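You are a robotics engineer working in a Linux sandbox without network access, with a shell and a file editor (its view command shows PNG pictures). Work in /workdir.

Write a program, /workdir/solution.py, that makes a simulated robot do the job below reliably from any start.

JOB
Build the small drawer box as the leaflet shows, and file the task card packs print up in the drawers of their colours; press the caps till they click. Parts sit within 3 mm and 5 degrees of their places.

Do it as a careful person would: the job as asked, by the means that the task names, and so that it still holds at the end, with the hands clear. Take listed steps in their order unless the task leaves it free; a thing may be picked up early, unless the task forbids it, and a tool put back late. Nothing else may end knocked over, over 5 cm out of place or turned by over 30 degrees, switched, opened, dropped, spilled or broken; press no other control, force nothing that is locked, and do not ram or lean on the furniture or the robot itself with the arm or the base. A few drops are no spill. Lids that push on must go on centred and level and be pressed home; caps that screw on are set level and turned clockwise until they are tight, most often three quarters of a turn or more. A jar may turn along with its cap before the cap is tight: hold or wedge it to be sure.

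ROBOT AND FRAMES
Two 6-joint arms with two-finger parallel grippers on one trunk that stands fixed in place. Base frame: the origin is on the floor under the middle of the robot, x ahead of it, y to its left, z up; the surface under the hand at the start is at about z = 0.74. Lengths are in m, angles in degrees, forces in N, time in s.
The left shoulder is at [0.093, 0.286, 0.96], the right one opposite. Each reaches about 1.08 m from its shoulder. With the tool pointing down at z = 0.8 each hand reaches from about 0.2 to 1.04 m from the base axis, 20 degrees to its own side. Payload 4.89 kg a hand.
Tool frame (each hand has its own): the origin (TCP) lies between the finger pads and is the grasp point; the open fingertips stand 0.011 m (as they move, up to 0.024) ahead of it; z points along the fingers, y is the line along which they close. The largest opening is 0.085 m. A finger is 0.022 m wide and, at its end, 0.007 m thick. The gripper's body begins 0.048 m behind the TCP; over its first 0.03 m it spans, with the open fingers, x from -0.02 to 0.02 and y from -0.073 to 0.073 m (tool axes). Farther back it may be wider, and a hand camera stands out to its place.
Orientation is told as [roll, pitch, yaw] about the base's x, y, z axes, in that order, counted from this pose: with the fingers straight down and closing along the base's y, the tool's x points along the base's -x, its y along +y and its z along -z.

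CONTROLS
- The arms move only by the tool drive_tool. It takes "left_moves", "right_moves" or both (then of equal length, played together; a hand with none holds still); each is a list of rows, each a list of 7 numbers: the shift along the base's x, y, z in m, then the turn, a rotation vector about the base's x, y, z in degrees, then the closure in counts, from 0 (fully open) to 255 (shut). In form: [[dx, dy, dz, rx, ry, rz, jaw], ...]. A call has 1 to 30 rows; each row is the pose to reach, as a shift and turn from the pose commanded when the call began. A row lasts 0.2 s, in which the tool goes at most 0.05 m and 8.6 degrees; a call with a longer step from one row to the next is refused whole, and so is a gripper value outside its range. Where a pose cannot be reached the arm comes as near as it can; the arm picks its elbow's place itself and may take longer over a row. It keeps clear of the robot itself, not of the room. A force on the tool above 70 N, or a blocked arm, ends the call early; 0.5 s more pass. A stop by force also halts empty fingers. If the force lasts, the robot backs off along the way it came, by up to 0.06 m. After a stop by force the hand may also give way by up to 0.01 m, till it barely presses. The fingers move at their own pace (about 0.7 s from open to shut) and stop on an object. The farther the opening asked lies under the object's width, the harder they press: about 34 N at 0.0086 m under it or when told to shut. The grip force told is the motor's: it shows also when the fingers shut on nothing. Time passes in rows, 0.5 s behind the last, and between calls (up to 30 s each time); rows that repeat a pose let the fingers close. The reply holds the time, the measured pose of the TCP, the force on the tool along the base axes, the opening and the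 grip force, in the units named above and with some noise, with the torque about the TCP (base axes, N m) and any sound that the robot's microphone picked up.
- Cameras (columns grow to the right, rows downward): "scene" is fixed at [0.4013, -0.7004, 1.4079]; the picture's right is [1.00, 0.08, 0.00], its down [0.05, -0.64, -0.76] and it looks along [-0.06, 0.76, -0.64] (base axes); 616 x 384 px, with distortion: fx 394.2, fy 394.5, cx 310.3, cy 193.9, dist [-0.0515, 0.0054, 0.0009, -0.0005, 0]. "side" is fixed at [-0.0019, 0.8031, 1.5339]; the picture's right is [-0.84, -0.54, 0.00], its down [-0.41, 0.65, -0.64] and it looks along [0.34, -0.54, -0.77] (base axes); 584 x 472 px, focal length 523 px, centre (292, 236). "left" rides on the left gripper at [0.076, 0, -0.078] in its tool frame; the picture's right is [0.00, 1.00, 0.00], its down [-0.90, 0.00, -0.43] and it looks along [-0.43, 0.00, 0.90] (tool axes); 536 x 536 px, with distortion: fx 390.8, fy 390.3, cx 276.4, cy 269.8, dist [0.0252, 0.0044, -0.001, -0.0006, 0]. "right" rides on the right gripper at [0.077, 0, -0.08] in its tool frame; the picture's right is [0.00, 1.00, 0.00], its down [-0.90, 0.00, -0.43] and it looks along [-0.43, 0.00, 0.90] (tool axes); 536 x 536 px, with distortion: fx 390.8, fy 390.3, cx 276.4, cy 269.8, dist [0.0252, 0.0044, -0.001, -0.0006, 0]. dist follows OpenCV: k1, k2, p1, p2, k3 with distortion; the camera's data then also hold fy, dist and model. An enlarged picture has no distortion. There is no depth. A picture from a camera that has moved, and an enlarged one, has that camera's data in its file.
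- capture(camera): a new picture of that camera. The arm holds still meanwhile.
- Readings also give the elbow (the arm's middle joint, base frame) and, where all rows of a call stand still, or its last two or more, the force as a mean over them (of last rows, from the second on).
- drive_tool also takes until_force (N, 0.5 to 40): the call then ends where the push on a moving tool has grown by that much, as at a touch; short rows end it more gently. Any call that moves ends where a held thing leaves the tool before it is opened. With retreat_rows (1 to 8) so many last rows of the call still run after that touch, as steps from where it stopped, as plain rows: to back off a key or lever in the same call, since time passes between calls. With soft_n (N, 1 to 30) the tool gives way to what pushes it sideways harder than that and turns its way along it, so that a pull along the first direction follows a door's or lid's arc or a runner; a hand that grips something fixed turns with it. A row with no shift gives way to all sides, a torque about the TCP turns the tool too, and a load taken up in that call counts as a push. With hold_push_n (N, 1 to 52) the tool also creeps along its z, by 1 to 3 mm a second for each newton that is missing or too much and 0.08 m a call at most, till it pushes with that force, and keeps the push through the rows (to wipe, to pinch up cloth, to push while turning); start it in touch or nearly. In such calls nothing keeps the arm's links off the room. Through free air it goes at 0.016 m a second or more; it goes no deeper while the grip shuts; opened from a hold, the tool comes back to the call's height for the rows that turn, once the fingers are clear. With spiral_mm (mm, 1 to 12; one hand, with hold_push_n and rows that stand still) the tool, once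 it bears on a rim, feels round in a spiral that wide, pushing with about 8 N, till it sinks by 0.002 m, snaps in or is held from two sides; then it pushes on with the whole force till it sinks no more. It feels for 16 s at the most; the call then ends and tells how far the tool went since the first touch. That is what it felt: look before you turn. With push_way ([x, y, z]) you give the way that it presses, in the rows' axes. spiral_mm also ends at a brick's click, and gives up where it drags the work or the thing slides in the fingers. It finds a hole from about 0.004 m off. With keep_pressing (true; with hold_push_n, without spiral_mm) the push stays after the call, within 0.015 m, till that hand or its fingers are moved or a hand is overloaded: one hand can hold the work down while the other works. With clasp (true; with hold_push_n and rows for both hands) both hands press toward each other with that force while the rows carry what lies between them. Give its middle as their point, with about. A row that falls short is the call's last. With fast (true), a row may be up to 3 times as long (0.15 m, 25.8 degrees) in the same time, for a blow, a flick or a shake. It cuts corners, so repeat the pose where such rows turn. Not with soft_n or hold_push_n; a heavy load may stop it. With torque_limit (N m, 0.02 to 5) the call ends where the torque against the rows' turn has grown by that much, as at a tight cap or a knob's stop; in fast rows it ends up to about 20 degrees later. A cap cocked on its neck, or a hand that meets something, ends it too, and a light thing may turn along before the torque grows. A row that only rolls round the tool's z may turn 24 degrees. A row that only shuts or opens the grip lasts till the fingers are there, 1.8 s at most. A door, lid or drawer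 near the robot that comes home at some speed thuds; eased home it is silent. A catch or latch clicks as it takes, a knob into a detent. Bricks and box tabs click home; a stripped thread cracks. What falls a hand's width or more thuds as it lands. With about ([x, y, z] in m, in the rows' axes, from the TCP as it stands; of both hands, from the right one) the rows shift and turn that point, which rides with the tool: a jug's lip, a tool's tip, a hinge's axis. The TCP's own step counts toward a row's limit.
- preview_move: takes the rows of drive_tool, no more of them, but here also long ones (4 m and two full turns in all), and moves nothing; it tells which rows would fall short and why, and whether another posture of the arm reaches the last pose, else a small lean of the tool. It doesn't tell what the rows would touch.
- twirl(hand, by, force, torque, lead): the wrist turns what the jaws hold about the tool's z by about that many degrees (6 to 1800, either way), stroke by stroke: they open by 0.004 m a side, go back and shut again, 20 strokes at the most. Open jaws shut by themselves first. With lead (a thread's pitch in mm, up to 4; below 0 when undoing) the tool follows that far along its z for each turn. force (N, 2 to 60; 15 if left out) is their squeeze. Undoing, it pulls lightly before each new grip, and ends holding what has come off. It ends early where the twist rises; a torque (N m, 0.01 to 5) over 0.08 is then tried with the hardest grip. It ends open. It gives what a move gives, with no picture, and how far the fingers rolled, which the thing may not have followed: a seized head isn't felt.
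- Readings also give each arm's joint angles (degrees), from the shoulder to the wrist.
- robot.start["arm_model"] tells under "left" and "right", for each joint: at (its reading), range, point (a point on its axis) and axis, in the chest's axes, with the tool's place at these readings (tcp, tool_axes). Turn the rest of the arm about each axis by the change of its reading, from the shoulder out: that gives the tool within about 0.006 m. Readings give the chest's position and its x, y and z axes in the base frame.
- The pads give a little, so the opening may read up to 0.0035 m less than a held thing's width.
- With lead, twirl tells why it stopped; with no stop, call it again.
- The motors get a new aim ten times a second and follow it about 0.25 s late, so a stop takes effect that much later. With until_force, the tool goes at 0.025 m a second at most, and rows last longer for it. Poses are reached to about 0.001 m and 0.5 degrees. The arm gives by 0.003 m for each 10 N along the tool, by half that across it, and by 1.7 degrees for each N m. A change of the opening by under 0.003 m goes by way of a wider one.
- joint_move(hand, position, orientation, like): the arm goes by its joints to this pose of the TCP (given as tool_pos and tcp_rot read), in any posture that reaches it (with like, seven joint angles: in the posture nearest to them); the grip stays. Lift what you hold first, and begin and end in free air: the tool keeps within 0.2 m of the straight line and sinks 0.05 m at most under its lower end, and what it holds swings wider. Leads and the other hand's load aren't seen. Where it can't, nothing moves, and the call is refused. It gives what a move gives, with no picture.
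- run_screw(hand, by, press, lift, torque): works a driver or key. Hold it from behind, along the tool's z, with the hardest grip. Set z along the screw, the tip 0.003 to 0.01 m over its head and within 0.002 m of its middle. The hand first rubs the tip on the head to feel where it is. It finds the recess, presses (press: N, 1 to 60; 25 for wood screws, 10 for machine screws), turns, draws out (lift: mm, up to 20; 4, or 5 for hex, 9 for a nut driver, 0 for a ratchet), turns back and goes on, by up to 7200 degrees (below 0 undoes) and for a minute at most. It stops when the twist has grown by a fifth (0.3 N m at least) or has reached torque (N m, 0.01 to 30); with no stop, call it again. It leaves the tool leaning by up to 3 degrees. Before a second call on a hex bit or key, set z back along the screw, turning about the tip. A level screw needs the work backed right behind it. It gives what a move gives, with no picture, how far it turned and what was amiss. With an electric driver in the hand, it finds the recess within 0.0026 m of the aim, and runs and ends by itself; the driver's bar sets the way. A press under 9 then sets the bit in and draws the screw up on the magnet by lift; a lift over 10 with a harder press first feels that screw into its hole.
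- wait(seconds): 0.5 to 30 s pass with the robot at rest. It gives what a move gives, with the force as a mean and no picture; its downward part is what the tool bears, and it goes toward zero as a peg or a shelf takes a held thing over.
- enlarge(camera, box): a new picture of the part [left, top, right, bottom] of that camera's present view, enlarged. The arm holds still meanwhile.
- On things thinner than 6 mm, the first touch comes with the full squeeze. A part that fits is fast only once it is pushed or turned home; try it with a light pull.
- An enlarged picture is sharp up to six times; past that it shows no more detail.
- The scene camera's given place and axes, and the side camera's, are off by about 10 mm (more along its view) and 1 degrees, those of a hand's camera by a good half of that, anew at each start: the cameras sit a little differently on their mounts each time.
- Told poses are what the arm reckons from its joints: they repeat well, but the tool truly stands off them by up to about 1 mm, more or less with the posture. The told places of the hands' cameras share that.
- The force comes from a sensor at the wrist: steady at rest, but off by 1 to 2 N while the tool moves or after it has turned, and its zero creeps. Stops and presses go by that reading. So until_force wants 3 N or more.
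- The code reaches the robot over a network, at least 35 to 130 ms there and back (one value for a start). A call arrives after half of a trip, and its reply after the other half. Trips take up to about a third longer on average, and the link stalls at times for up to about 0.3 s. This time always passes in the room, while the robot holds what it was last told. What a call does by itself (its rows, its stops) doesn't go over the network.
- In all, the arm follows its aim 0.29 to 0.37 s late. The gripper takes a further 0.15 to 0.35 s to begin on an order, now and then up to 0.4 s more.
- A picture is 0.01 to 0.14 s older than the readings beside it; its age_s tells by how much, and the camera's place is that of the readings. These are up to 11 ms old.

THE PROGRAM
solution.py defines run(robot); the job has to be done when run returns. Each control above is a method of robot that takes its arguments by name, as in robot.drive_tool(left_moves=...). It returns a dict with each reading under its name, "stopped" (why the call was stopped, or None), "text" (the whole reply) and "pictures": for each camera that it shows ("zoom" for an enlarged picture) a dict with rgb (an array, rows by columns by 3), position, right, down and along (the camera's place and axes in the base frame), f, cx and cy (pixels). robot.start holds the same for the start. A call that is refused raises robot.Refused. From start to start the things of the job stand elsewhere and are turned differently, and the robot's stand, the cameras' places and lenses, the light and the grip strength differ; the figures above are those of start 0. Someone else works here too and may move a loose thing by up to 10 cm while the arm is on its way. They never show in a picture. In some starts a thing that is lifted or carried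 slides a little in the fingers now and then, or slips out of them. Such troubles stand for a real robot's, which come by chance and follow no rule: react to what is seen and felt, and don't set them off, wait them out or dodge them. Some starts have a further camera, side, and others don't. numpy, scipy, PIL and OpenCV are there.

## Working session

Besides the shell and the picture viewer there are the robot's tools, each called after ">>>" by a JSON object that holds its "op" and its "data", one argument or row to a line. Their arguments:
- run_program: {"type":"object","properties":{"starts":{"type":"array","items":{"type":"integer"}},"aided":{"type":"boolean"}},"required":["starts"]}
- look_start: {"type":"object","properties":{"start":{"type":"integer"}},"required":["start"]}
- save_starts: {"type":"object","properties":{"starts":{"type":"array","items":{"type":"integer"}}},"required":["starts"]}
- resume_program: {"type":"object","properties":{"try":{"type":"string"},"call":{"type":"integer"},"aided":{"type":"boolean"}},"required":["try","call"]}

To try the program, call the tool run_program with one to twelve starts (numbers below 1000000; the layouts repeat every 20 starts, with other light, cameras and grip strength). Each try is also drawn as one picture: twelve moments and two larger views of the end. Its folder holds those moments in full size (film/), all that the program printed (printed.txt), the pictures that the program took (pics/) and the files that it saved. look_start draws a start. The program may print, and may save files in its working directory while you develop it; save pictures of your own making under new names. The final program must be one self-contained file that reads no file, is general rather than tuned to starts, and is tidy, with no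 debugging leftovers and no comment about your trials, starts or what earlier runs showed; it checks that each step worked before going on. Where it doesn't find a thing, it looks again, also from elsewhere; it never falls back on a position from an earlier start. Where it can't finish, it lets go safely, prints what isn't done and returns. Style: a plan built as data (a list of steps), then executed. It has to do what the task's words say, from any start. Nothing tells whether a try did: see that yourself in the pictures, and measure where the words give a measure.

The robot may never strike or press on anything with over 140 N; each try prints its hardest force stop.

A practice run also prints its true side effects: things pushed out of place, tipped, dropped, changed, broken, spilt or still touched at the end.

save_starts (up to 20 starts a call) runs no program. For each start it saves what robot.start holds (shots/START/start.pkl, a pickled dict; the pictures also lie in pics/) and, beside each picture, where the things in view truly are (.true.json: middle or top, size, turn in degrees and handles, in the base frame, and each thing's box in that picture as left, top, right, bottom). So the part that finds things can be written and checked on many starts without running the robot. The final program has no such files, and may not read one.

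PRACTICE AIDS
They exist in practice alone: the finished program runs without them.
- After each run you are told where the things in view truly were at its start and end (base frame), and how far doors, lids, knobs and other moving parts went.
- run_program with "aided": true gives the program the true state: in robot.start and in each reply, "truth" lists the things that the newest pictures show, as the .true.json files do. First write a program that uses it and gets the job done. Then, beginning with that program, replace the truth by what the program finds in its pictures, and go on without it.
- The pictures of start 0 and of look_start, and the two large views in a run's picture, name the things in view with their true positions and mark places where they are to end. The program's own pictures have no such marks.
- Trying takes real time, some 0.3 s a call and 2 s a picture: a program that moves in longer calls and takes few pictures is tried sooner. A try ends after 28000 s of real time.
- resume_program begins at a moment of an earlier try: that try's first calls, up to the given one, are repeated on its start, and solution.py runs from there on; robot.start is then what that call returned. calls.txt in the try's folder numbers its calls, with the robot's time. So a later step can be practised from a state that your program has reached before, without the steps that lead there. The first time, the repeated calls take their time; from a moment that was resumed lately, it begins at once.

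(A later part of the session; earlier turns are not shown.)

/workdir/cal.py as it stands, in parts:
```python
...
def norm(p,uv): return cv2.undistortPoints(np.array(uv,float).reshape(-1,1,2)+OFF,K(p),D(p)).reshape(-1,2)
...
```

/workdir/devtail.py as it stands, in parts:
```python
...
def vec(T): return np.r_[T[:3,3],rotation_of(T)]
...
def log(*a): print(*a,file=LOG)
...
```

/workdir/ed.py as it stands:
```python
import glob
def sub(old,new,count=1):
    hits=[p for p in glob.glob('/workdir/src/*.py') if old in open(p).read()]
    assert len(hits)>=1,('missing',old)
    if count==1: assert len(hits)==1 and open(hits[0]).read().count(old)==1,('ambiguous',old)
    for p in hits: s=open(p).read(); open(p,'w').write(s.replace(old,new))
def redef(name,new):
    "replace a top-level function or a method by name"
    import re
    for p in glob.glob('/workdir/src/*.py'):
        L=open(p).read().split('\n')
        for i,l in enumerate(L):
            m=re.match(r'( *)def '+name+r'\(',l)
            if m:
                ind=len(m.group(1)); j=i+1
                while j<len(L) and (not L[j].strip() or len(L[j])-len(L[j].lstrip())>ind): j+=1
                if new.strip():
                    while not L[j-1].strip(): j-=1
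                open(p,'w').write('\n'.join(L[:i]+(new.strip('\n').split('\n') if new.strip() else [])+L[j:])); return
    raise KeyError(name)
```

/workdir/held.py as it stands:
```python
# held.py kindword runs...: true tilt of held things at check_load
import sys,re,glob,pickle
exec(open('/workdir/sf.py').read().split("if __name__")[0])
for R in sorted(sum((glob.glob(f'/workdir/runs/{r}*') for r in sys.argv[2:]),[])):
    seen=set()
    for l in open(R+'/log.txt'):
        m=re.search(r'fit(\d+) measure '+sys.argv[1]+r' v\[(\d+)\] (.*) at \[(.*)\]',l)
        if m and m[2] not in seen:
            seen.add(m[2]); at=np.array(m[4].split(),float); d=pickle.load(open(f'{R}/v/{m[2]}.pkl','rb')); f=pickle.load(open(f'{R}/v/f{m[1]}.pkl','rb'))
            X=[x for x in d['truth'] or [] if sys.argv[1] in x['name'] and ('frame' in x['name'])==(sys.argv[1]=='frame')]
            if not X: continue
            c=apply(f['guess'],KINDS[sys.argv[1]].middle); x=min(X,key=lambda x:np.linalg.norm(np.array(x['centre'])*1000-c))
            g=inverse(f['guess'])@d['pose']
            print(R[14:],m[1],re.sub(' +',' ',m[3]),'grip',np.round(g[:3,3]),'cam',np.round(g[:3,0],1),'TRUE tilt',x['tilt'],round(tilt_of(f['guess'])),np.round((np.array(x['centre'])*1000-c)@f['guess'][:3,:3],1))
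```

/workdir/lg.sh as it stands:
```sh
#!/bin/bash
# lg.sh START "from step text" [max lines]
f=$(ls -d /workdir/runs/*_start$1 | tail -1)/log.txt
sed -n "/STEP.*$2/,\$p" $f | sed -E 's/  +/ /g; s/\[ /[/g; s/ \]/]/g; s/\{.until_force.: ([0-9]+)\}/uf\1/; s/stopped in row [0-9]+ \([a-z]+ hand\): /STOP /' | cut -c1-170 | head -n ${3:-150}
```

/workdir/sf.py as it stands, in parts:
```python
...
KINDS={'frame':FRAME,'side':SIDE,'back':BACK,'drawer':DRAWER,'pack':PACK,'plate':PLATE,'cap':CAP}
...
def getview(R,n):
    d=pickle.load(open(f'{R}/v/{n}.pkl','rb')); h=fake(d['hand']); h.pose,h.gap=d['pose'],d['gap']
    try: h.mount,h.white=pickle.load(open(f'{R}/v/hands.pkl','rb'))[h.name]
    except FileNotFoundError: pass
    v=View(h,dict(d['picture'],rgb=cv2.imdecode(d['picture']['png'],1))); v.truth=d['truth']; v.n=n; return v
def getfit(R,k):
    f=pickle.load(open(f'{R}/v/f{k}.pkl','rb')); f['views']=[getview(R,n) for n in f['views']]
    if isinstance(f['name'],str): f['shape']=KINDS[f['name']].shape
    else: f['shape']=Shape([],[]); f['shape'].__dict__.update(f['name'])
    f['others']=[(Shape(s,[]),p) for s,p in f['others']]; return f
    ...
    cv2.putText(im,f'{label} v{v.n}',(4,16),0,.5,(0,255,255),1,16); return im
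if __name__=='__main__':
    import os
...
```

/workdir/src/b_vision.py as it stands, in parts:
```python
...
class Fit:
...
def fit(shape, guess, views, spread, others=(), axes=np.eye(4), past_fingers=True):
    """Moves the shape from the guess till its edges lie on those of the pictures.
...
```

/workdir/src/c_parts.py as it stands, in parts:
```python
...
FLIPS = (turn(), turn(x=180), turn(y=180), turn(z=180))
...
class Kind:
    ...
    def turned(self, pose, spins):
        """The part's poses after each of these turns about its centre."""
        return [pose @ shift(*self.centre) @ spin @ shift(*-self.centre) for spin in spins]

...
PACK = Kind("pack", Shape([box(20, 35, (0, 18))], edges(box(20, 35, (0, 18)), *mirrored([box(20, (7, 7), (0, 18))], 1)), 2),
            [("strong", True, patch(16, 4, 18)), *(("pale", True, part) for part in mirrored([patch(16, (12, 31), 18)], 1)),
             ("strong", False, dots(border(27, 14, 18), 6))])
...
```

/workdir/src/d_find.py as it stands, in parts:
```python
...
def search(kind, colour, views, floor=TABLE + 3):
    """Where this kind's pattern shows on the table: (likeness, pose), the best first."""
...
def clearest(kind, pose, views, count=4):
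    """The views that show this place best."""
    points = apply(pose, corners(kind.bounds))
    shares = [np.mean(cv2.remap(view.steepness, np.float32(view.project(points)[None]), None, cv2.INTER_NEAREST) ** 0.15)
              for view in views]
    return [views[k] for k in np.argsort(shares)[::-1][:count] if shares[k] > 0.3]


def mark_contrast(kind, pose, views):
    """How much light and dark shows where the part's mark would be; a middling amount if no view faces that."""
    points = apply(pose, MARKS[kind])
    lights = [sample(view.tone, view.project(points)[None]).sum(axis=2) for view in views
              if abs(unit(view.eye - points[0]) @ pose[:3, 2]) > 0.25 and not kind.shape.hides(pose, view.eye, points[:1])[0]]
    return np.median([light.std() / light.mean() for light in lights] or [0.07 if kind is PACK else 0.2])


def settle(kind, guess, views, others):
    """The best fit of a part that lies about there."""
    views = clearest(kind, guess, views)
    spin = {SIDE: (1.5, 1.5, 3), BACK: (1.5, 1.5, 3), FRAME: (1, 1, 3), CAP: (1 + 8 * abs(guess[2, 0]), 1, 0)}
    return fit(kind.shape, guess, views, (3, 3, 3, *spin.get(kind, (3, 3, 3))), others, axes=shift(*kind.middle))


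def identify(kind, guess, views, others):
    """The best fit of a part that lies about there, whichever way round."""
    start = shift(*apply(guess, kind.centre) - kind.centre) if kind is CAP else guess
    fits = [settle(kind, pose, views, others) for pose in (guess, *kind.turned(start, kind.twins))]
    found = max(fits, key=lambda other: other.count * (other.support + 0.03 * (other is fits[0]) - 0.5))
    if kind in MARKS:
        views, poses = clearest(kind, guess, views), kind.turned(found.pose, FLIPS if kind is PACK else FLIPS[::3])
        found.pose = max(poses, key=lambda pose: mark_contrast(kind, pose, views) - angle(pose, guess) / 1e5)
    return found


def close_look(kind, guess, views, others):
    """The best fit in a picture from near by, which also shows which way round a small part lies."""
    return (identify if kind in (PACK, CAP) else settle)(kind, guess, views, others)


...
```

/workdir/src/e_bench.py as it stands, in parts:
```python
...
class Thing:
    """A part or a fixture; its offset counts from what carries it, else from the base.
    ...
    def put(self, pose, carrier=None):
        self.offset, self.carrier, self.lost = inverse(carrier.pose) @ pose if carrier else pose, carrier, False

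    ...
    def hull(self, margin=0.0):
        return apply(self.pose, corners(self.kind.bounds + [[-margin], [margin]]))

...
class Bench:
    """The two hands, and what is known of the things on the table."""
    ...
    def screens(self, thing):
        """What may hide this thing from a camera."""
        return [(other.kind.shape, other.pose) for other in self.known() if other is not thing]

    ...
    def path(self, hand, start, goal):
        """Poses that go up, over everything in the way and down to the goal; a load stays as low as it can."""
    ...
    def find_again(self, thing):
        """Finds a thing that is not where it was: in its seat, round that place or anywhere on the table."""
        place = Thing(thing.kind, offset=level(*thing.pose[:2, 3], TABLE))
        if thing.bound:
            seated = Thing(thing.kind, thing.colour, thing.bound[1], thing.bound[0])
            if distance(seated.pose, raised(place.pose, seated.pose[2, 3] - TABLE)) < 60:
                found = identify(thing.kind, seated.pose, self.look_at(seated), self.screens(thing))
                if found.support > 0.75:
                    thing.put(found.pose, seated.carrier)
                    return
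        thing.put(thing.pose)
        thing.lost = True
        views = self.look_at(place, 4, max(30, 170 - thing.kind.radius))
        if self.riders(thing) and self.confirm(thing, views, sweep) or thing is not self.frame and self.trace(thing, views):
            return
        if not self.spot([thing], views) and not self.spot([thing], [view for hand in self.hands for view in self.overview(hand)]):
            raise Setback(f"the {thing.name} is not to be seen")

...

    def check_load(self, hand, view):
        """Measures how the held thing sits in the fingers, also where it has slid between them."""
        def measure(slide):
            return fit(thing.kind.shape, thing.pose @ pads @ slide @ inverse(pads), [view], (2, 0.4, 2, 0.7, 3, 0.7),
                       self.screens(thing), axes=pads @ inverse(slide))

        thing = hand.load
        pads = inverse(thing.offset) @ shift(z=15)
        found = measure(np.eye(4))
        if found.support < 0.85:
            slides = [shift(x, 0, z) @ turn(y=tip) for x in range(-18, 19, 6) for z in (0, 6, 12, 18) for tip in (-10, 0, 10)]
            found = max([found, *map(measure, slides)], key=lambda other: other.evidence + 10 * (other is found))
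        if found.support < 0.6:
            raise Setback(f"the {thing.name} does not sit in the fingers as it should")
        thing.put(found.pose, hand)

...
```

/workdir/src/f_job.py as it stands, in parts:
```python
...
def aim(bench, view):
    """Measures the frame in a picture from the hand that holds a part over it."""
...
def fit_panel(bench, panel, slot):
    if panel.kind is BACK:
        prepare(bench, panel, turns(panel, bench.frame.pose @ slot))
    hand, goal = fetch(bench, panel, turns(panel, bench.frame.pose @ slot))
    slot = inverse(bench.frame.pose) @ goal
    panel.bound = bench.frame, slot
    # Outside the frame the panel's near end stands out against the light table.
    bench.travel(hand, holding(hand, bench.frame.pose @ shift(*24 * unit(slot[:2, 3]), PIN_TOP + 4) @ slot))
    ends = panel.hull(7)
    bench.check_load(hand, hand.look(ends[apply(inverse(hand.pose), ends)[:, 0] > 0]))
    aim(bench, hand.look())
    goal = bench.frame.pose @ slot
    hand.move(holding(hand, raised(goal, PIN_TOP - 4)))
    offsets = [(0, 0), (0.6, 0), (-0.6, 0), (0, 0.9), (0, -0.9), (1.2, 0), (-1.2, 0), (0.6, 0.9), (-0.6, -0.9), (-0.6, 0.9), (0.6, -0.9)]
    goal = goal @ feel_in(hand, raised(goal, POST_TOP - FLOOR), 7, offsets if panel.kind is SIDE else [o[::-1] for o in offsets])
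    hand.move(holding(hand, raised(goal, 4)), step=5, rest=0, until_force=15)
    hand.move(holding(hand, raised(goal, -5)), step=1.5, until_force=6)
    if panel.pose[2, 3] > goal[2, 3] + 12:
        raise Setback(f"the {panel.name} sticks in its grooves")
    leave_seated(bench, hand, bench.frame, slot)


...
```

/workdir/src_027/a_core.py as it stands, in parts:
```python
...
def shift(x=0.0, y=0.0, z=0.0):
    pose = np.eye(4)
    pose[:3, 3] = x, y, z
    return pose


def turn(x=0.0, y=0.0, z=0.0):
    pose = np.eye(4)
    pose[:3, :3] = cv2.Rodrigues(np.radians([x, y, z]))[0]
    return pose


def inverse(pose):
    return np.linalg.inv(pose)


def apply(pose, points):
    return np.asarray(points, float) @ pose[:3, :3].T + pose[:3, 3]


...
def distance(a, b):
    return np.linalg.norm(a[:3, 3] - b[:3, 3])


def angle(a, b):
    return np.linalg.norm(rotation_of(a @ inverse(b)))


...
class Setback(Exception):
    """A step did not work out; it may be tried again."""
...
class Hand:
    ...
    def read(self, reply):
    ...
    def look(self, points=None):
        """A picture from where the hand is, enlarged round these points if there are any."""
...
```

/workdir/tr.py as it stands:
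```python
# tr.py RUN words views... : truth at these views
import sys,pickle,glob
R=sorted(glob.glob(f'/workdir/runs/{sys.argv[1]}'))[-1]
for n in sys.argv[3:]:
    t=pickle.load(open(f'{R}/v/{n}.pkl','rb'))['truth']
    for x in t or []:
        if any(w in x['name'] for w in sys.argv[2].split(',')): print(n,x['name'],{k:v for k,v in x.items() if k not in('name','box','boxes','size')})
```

```bash
cd /workdir && python3 held.py side 025 026 027 | cut -c1-140; python3 held.py back 025 026 027 | cut -c1-140; python3 tr.py 027_start8 "side" 39 40 | cut -c1-140; ./lg.sh 8 "slide in side panel 1" 200 | grep -v "measure side" | grep -E "fit|STOP" | cut -c1-100 | sed -n 3,9p; S=530 python3 sf.py 027_start8 222 223 v40
```

```text
025_start13 198 s=0.97 n=211 d=[ 0.3 0.3 -1.5 -0. -0. -0.3] grip [ -2.   0. 130.] cam [-0. -1. -0.] TRUE tilt 0 0 [-0. -0. -0.]
025_start13 204 s=0.92 n=172 d=[ 0.1 0. -0.9 0.4 -0.1 -0.1] grip [ -2.   0. 130.] cam [-0.  1. -0.] TRUE tilt 0 0 [ 0.7 -0.5  0.4]
025_start2 214 s=0.97 n=161 d=[-0. 0.5 -0.5 0. 0. -0.1] grip [ -2.   0. 130.] cam [-0. -1. -0.] TRUE tilt 0 0 [-0.3  0.5  0.6]
025_start2 220 s=0.94 n=176 d=[ 0. 0.6 -0.9 0.5 -0.1 -0.1] grip [ -2.   0. 130.] cam [-0.  1. -0.] TRUE tilt 0 0 [ 0.6 -0.1 -0.1]
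026_start1 180 s=0.90 n=157 d=[ 0.4 1. -3.1 0.5 -0. 0.8] grip [ -2.   0. 130.] cam [-0.  1. -0.] TRUE tilt 0 0 [ 0.2  0.  -2.8]
026_start1 188 s=0.94 n=161 d=[ 0.2 0.4 -1. 0.6 0. 0.7] grip [ -2.  -0. 130.] cam [-0.  1. -0.] TRUE tilt 0 0 [ 0.2  0.4 -0. ]
026_start13 214 s=0.94 n=165 d=[ 0.3 0.2 -2. 0.4 0. 0.5] grip [ -2.   0. 130.] cam [-0.  1. -0.] TRUE tilt 0 0 [-0.5  0.2 -0.6]
026_start13 220 s=0.92 n=167 d=[ 0.3 -0.2 -0.4 0.3 -0.2 -0.1] grip [ -2.  -0. 130.] cam [-0.  1. -0.] TRUE tilt 0 0 [1.  0.2 0.3]
026_start2 220 s=0.95 n=155 d=[ 0. 1.2 -0.5 0.5 0. -0.3] grip [ -2.   1. 130.] cam [-0. -1. -0.] TRUE tilt 1 0 [-0.4  1.1  0.5]
026_start2 226 s=0.93 n=174 d=[ 0. 0.4 -0.7 0.4 -0.1 -0.1] grip [ -2.   0. 130.] cam [-0.  1. -0.] TRUE tilt 0 0 [0.2 0.5 0.4]
026_start4 197 s=0.95 n=165 d=[ 0.3 -0.2 -0.8 -0.2 0. -0.7] grip [ -2.  -0. 130.] cam [ 0. -1. -0.] TRUE tilt 0 0 [ 0.4 -0.   0.7]
026_start4 203 s=0.37 n=78 d=[-2.7 5.5 0.2 3.2 1.5 -0.4] grip [ -2.  -0. 130.] cam [-0.  1. -0.] TRUE tilt 9 0 [ -9.4   1.2 -16.9]
026_start5 209 s=0.95 n=167 d=[-0.1 0.4 -0.8 0.4 0.1 0.3] grip [ -2.  -0. 130.] cam [-0.  1. -0.] TRUE tilt 0 0 [-0.1 -0.6 -0.2]
026_start5 217 s=0.93 n=160 d=[ 0.2 -0.3 -0.4 0.2 -0.1 0.2] grip [ -2.   0. 130.] cam [-0.  1. -0.] TRUE tilt 0 0 [ 0.2 -0.8 -0.5]
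027_start1 214 s=0.94 n=161 d=[ 0.4 -0.3 -1.1 0.2 -0. 0.7] grip [ -2.   0. 127.] cam [-0.  1. -0.] TRUE tilt 0 0 [ 0.5 -0.9 -0.3]
027_start1 219 s=0.92 n=158 d=[ 0.5 0.9 -1.1 0.6 -0.1 0.7] grip [ -2.  -0. 127.] cam [-0.  1. -0.] TRUE tilt 0 0 [-0.4  0.7 -0.3]
027_start13 225 s=0.94 n=205 d=[ 0.2 1.1 -1.5 0.3 -0. -0.3] grip [ -2.   0. 127.] cam [-0. -1. -0.] TRUE tilt 1 0 [-0.4  0.5 -0.1]
027_start13 230 s=0.94 n=176 d=[ 0.1 0.1 -1.2 0.4 -0.1 -0.2] grip [ -2.  -1. 127.] cam [-0.  1. -0.] TRUE tilt 0 0 [ 0.9 -0.1  0.2]
027_start2 242 s=0.93 n=155 d=[-0.1 0.2 -0.6 0.1 0.1 -0.1] grip [ -2.   0. 127.] cam [-0. -1. -0.] TRUE tilt 0 0 [0.  0.1 0. ]
027_start2 247 s=0.92 n=173 d=[-0.1 0.8 -0.7 0.6 -0. 0. ] grip [ -2.   0. 127.] cam [-0.  1. -0.] TRUE tilt 1 0 [-0.5  0.1  0.2]
027_start3 208 s=0.90 n=154 d=[ 0.4 0. -0.8 -0.3 -0. -0.7] grip [ -2.  -0. 127.] cam [-0. -1. -0.] TRUE tilt 0 0 [ 0.1 -0.6  0.1]
027_start3 213 s=0.98 n=217 d=[ 0.1 0.1 -0.9 0.6 0.1 0.2] grip [ -2.  -0. 127.] cam [-0.  1. -0.] TRUE tilt 0 0 [ 0.3 -0.6  1. ]
027_start5 225 s=0.91 n=169 d=[ 0.1 -0.5 -0.1 -0.6 -0.1 0. ] grip [ -2.  -0. 127.] cam [-0. -1. -0.] TRUE tilt 0 0 [ 0.5 -0.   0.6]
027_start5 230 s=0.96 n=163 d=[-0. 0.8 0.3 0.6 0.1 0.2] grip [ -2.   0. 127.] cam [-0.  1. -0.] TRUE tilt 0 0 [-0.6  0.9 -0.2]
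027_start8 222 s=0.82 n=181 d=[ 0.1 -2.1 -2.8 -0.4 0. -0.7] grip [ -2.  -1. 127.] cam [-0. -1. -0.] TRUE tilt 0 0 [  0.1   1.6 -11.3]
027_start8 256 s=0.92 n=162 d=[ 0.4 1.1 -1. 0.6 -0.1 0.7] grip [ -2.   0. 127.] cam [-0.  1. -0.] TRUE tilt 0 0 [0.8 1.6 0.9]
027_start8 261 s=0.93 n=161 d=[ 0.5 0. -0.7 0.2 -0.1 0.6] grip [ -2.  -0. 127.] cam [-0.  1. -0.] TRUE tilt 0 0 [0.2 0.1 0.1]
025_start13 192 s=1.00 n=92 d=[ 0.1 -0.2 -1.8 -0.1 -0. 0.1] grip [  0.   0. 128.] cam [-1.  0. -0.] TRUE tilt 0 0 [ 0.3  0.1 -0.7]
025_start2 208 s=0.99 n=108 d=[ 0.1 0.1 -0.5 -0.1 -0.3 -0.2] grip [ -0.   0. 128.] cam [ 1. -0. -0.] TRUE tilt 0 0 [-0.1  0.8 -0. ]
026_start1 174 s=1.00 n=116 d=[ 0.1 0.2 0.5 0.1 0.1 -0.1] grip [ -0.   0. 128.] cam [ 1. -0. -0.] TRUE tilt 0 0 [-0.4 -0.2  0.1]
026_start13 193 s=1.00 n=90 d=[-0.5 0.1 -1.8 0. 0.1 -0. ] grip [  0.   0. 128.] cam [-1.  0. -0.] TRUE tilt 0 0 [-0.6  0.2 -0.6]
026_start2 212 s=1.00 n=108 d=[ 0.6 0. -0.5 0.1 0. -0.2] grip [  0.   0. 128.] cam [-1.  0. -0.] TRUE tilt 1 0 [ 0.5 -0.4 -0. ]
026_start4 184 s=0.97 n=118 d=[ 0.1 -0.1 -1. -0. 0. -0.2] grip [  0.   0. 128.] cam [-1.  0. -0.] TRUE tilt 0 0 [0.9 1.2 1. ]
026_start5 203 s=1.00 n=115 d=[-0.2 -0. -1.1 -0. 0.1 0.2] grip [  0.   0. 128.] cam [-1. -0. -0.] TRUE tilt 0 0 [-0.1  0.7  0.4]
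027_start1 201 s=1.00 n=121 d=[-0.4 -0.1 -1.2 -0.1 -0.2 -0.1] grip [ -0.  -0. 117.] cam [-1.  0. -0.] TRUE tilt 0 0 [-0.   0.3  0.5]
027_start13 220 s=1.00 n=100 d=[ 0.1 -0. -2. -0. -0.1 0. ] grip [ -1.   0. 117.] cam [ 1. -0. -0.] TRUE tilt 0 0 [-0.4 -0.3 -1. ]
027_start2 237 s=1.00 n=107 d=[-0.2 -0. -0.6 -0.1 -0.1 -0.1] grip [ -0.   0. 117.] cam [ 1. -0. -0.] TRUE tilt 0 0 [ 0.2 -0.1  0.4]
027_start3 203 s=0.88 n=101 d=[-0.6 -0.6 -0.4 -0.4 2.3 0.6] grip [ -0.   0. 117.] cam [ 1. -0. -0.] TRUE tilt 1 0 [-0.4 -0.2 -0. ]
027_start5 220 s=1.00 n=117 d=[ 0.3 -0. -1.1 0. 0. 0.2] grip [ -0.   0. 117.] cam [ 1. -0. -0.] TRUE tilt 0 0 [-0.1 -0.3 -0.1]
027_start8 217 s=1.00 n=95 d=[ 1. -0.1 -0.5 -0. -0.8 -0.1] grip [ -0.  -0. 117.] cam [ 1. -0. -0.] TRUE tilt 1 0 [ 1.2  1.  -0.1]
39 side panel {'centre': [0.635, 0.026, 0.81], 'yaw': -90.0, 'tilt': 0, 'foot_top_z': [0.746, 0.875]}
39 side panel {'centre': [0.572, 0.098, 0.965], 'yaw': 90.0, 'tilt': 0, 'foot_top_z': [0.9, 1.029]}
40 side panel {'centre': [0.635, 0.026, 0.81], 'yaw': -90.0, 'tilt': 0, 'foot_top_z': [0.746, 0.875]}
40 side panel {'centre': [0.572, 0.098, 0.965], 'yaw': 90.0, 'tilt': 0, 'foot_top_z': [0.9, 1.029]}
 fit245 aim frame v[40] s=0.89 n=820 d=[0.3 -0.3 0. -0.1 -0.1 -0.] at [570.1 176.6 739.5]
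 #163 fit_panel r [569.4 120.7 1043.7] F[4.2 0.7 2.1] g6.9 
 #167 feel_in r [568.8 120.2 1018.6] F[0.3 -0.2 -0.3] g6.9 uf5 STOP the force on the tool changed by
 #171 feel_in r [569.6 118.7 1020.3] F[0.3 -0.6 0.8] g6.9 uf5 STOP the force on the tool changed by 
 #175 feel_in r [569.2 120.3 1019.2] F[0.4 -0.7 0.5] g6.9 uf5 STOP the force on the tool changed by 
 #179 feel_in r [570.2 119.6 1020.] F[-0.2 -0.1 0.7] g6.9 uf5 STOP the force on the tool changed by 
 #183 feel_in r [568.8 119.7 1019.2] F[1.6 0.1 -0.1] g6.9 uf5 STOP the force on the tool changed by 
```

View /workdir/v/a.jpg

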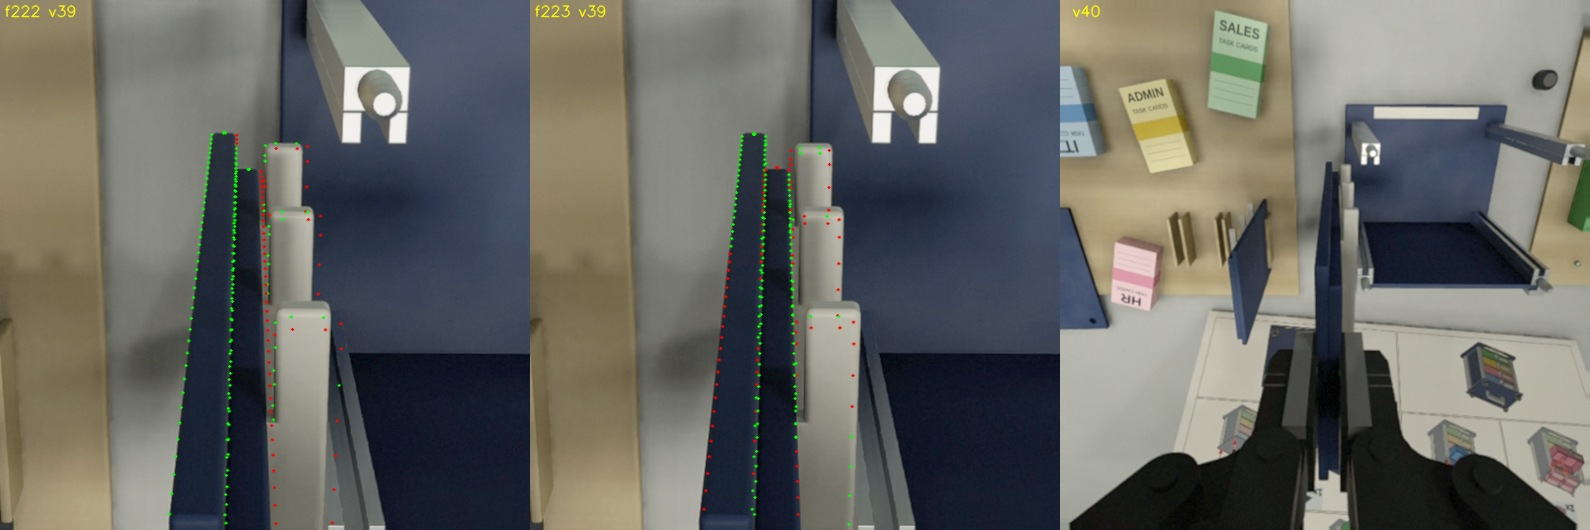

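```bash
cd /workdir && cat > /tmp/e.py <<'EOF'
import sys; sys.path.insert(0,'/workdir')
from ed import *
redef('check_load','''
    def check_load(self, hand, *views):
        """Measures how the held thing sits in the fingers, also where it has slid down or aside between them."""
        def measure(slide):
            return fit(thing.kind.shape, thing.pose @ pads @ slide @ inverse(pads), views, (2, 0.4, 2, 0.7, 3, 0.7),
                       self.screens(thing), axes=pads @ inverse(slide))

        def likeliest(slides):
            return max(map(measure, slides), key=lambda found: min(found.support, found.count / 30)
                       - distance(found.pose @ pads, thing.pose @ pads) / 400 - angle(found.pose, thing.pose) / 150)

        thing = hand.load
        pads = inverse(thing.offset) @ shift(z=15)
        sags = [shift(*hand.pose[2, :3] * [-way, 0, -way]) for way in range(0, 19, 3)]
        found = likeliest(sags)
        if found.support < 0.8:
            found = likeliest(sag @ shift(x) @ turn(y=tip) for sag in sags[::2] for x in range(-12, 13, 6) for tip in range(-20, 21, 10))
        if found.support < 0.6:
            raise Setback(f"the {thing.name} does not sit in the fingers as it should")
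        thing.put(found.pose, hand)
''')
sub('''    bench.check_load(hand, hand.look(ends[apply(inverse(hand.pose), ends)[:, 0] > 0]))
    aim(bench, hand.look())
''','''    bench.check_load(hand, whole, hand.look(ends[apply(inverse(hand.pose), ends)[:, 0] > 0]))
    aim(bench, whole)
''')
sub('    ends = panel.hull(7)\n','    ends, whole = panel.hull(7), hand.look()\n')
sub('''        views, poses = clearest(kind, guess, views), kind.turned(found.pose, FLIPS if kind is PACK else FLIPS[::3])
        found.pose = max(poses, key=lambda pose: mark_contrast(kind, pose, views) - angle(pose, guess) / 1e5)
''','''        rivals = [Fit(pose, found.support, found.count) if kind is PACK else settle(kind, pose, views, others)
                  for pose in kind.turned(found.pose, FLIPS if kind is PACK else FLIPS[::3])]
        views = clearest(kind, guess, views)
        found = max(rivals, key=lambda rival: 3 * rival.support + mark_contrast(kind, rival.pose, views) - angle(rival.pose, guess) / 1e5)
''')
sub('found = identify(thing.kind, seated.pose,','found = close_look(thing.kind, seated.pose,')
EOF
python3 /tmp/e.py; cat > /tmp/t.py <<'EOF'
import sys,re,glob,pickle
exec(open('/workdir/sf.py').read().split("if __name")[0])
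for R in sorted(glob.glob('/workdir/runs/027*'))+['/workdir/runs/026_start1']:
    seen=set()
    for l in open(R+'/log.txt'):
        m=re.search(r'fit(\d+) measure (side|back) v\[(\d+)\] (.*) at \[(.*)\]',l)
        if m and m[3] not in seen:
            seen.add(m[3]); f=getfit(R,int(m[1])); v=f['views'][0]; K=KINDS[m[2]]
            X=[x for x in v.truth if m[2] in x['name']]; c=apply(f['guess'],K.middle); x=min(X,key=lambda x:np.linalg.norm(np.array(x['centre'])*1000-c))
            h=v.hand; t=Thing(K); t.put(f['guess'],h); h.load=t
            b=types.SimpleNamespace(screens=lambda t:f['others']); Bench.check_load(b,h,v,getview(R,v.n+1)); e=inverse(f['guess'])@t.pose
            print(R[14:],m[2],m[1],'TRUE',x['tilt'],np.round((np.array(x['centre'])*1000-c)@f['guess'][:3,:3],1),f' | {np.round(apply(e,K.middle)-K.middle,1)} foot {np.round(vec(e),1)} old {np.round(vec(inverse(f["guess"])@f["pose"])[:3],1)}')
EOF
python3 /tmp/t.py | sed -E 's/  +/ /g'
```

```text
027_start1 back 201 TRUE 0 [-0. 0.3 0.5] | [-0.2 -0. 0.8] foot [-0.5 -0.1 0.8 -0.1 0.3 -0.1] old [-0.4 -0.1 -1.2]
027_start1 side 214 TRUE 0 [ 0.5 -0.9 -0.3] | [ 0.2 -0.6 -1.4] foot [ 0.2 -0.4 -1.4 0.2 -0. 0.5] old [ 0.4 -0.3 -1.1]
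027_start1 side 219 TRUE 0 [-0.4 0.7 -0.3] | [ 0.4 -0.2 -3. ] foot [ 0.5 0.6 -2.9 0.7 -0.1 0.7] old [ 0.5 0.9 -1.1]
027_start13 back 220 TRUE 0 [-0.4 -0.3 -1. ] | [-0.3 -0. -2.2] foot [ 0. -0.1 -2.2 -0. -0.3 0. ] old [ 0.1 -0. -2. ]
027_start13 side 225 TRUE 1 [-0.4 0.5 -0.1] | [ 0.3 0.8 -1.9] foot [ 0.2 1.2 -1.9 0.4 0. -0.5] old [ 0.2 1.1 -1.5]
027_start13 side 230 TRUE 0 [ 0.9 -0.1 0.2] | [-0. -0.5 -1.2] foot [ 0.1 0. -1.2 0.5 -0.1 -0.2] old [ 0.1 0.1 -1.2]
027_start2 back 237 TRUE 0 [ 0.2 -0.1 0.4] | [-0.8 0.2 -3.5] foot [-0.6 0. -3.5 -0.1 -0.2 -0.1] old [-0.2 -0. -0.6]
027_start2 side 242 TRUE 0 [0. 0.1 0. ] | [ 0.1 0.2 -1.1] foot [-0. 0.3 -1.1 0.1 0.1 -0.3] old [-0.1 0.2 -0.6]
027_start2 side 247 TRUE 1 [-0.5 0.1 0.2] | [-0.1 -0.1 -1.5] foot [-0.1 0.5 -1.5 0.5 0. -0. ] old [-0.1 0.8 -0.7]
027_start3 back 203 TRUE 1 [-0.4 -0.2 -0. ] | [-0.2 -0.1 -1. ] foot [-0.6 -0. -1. 0. 0.3 0.1] old [-0.6 -0.6 -0.4]
027_start3 side 208 TRUE 0 [ 0.1 -0.6 0.1] | [ 0.5 0.2 -1.4] foot [ 0.6 0.2 -1.4 0. -0. -0.9] old [ 0.4 0. -0.8]
027_start3 side 213 TRUE 0 [ 0.3 -0.6 1. ] | [ 0.2 -0.9 -1.8] foot [ 0.1 -0.2 -1.8 0.6 0.1 0.2] old [ 0.1 0.1 -0.9]
027_start5 back 220 TRUE 0 [-0.1 -0.3 -0.1] | [ 0.2 -0.1 -1.8] foot [ 0.3 0. -1.8 0.1 -0. 0.2] old [ 0.3 -0. -1.1]
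027_start5 side 225 TRUE 0 [ 0.5 -0. 0.6] | [ 0.1 -0.1 -0.7] foot [ 0. -0.3 -0.7 -0.1 0.1 -0.1] old [ 0.1 -0.5 -0.1]
027_start5 side 230 TRUE 0 [-0.6 0.9 -0.2] | [-0.1 0. -1.4] foot [-0.1 0.4 -1.4 0.3 0.1 0. ] old [-0. 0.8 0.3]
027_start8 back 217 TRUE 1 [ 1.2 1. -0.1] | [-0. -0. -2.1] foot [ 0.8 -0. -2.1 -0. -0.7 -0.1] old [ 1. -0.1 -0.5]
027_start8 side 222 TRUE 0 [ 0.1 1.6 -11.3] | [ 0.3 0.2 -12.7] foot [ 0.3 0. -12.7 -0.1 0. -0.8] old [ 0.1 -2.1 -2.8]
027_start8 side 256 TRUE 0 [0.8 1.6 0.9] | [ 0.3 0.2 -1.3] foot [ 0.3 1. -1.3 0.7 -0.1 0.5] old [ 0.4 1.1 -1. ]
027_start8 side 261 TRUE 0 [0.2 0.1 0.1] | [ 0.4 -0.2 -0. ] foot [ 0.5 0.1 -0. 0.2 -0.1 0.6] old [ 0.5 0. -0.7]
026_start1 back 174 TRUE 0 [-0.4 -0.2 0.1] | [ 0.1 0.1 -0.1] foot [-0.1 0.2 -0.1 0.1 0.2 -0.1] old [0.1 0.2 0.5]
026_start1 side 180 TRUE 0 [ 0.2 0. -2.8] | [ 0.2 0.2 -4.1] foot [ 0.2 0.8 -4.1 0.6 -0. 0.5] old [ 0.4 1. -3.1]
026_start1 side 188 TRUE 0 [ 0.2 0.4 -0. ] | [ 0.2 -0.6 -3.6] foot [ 0.2 -0.1 -3.6 0.5 0. 0.5] old [ 0.2 0.4 -1. ]
```

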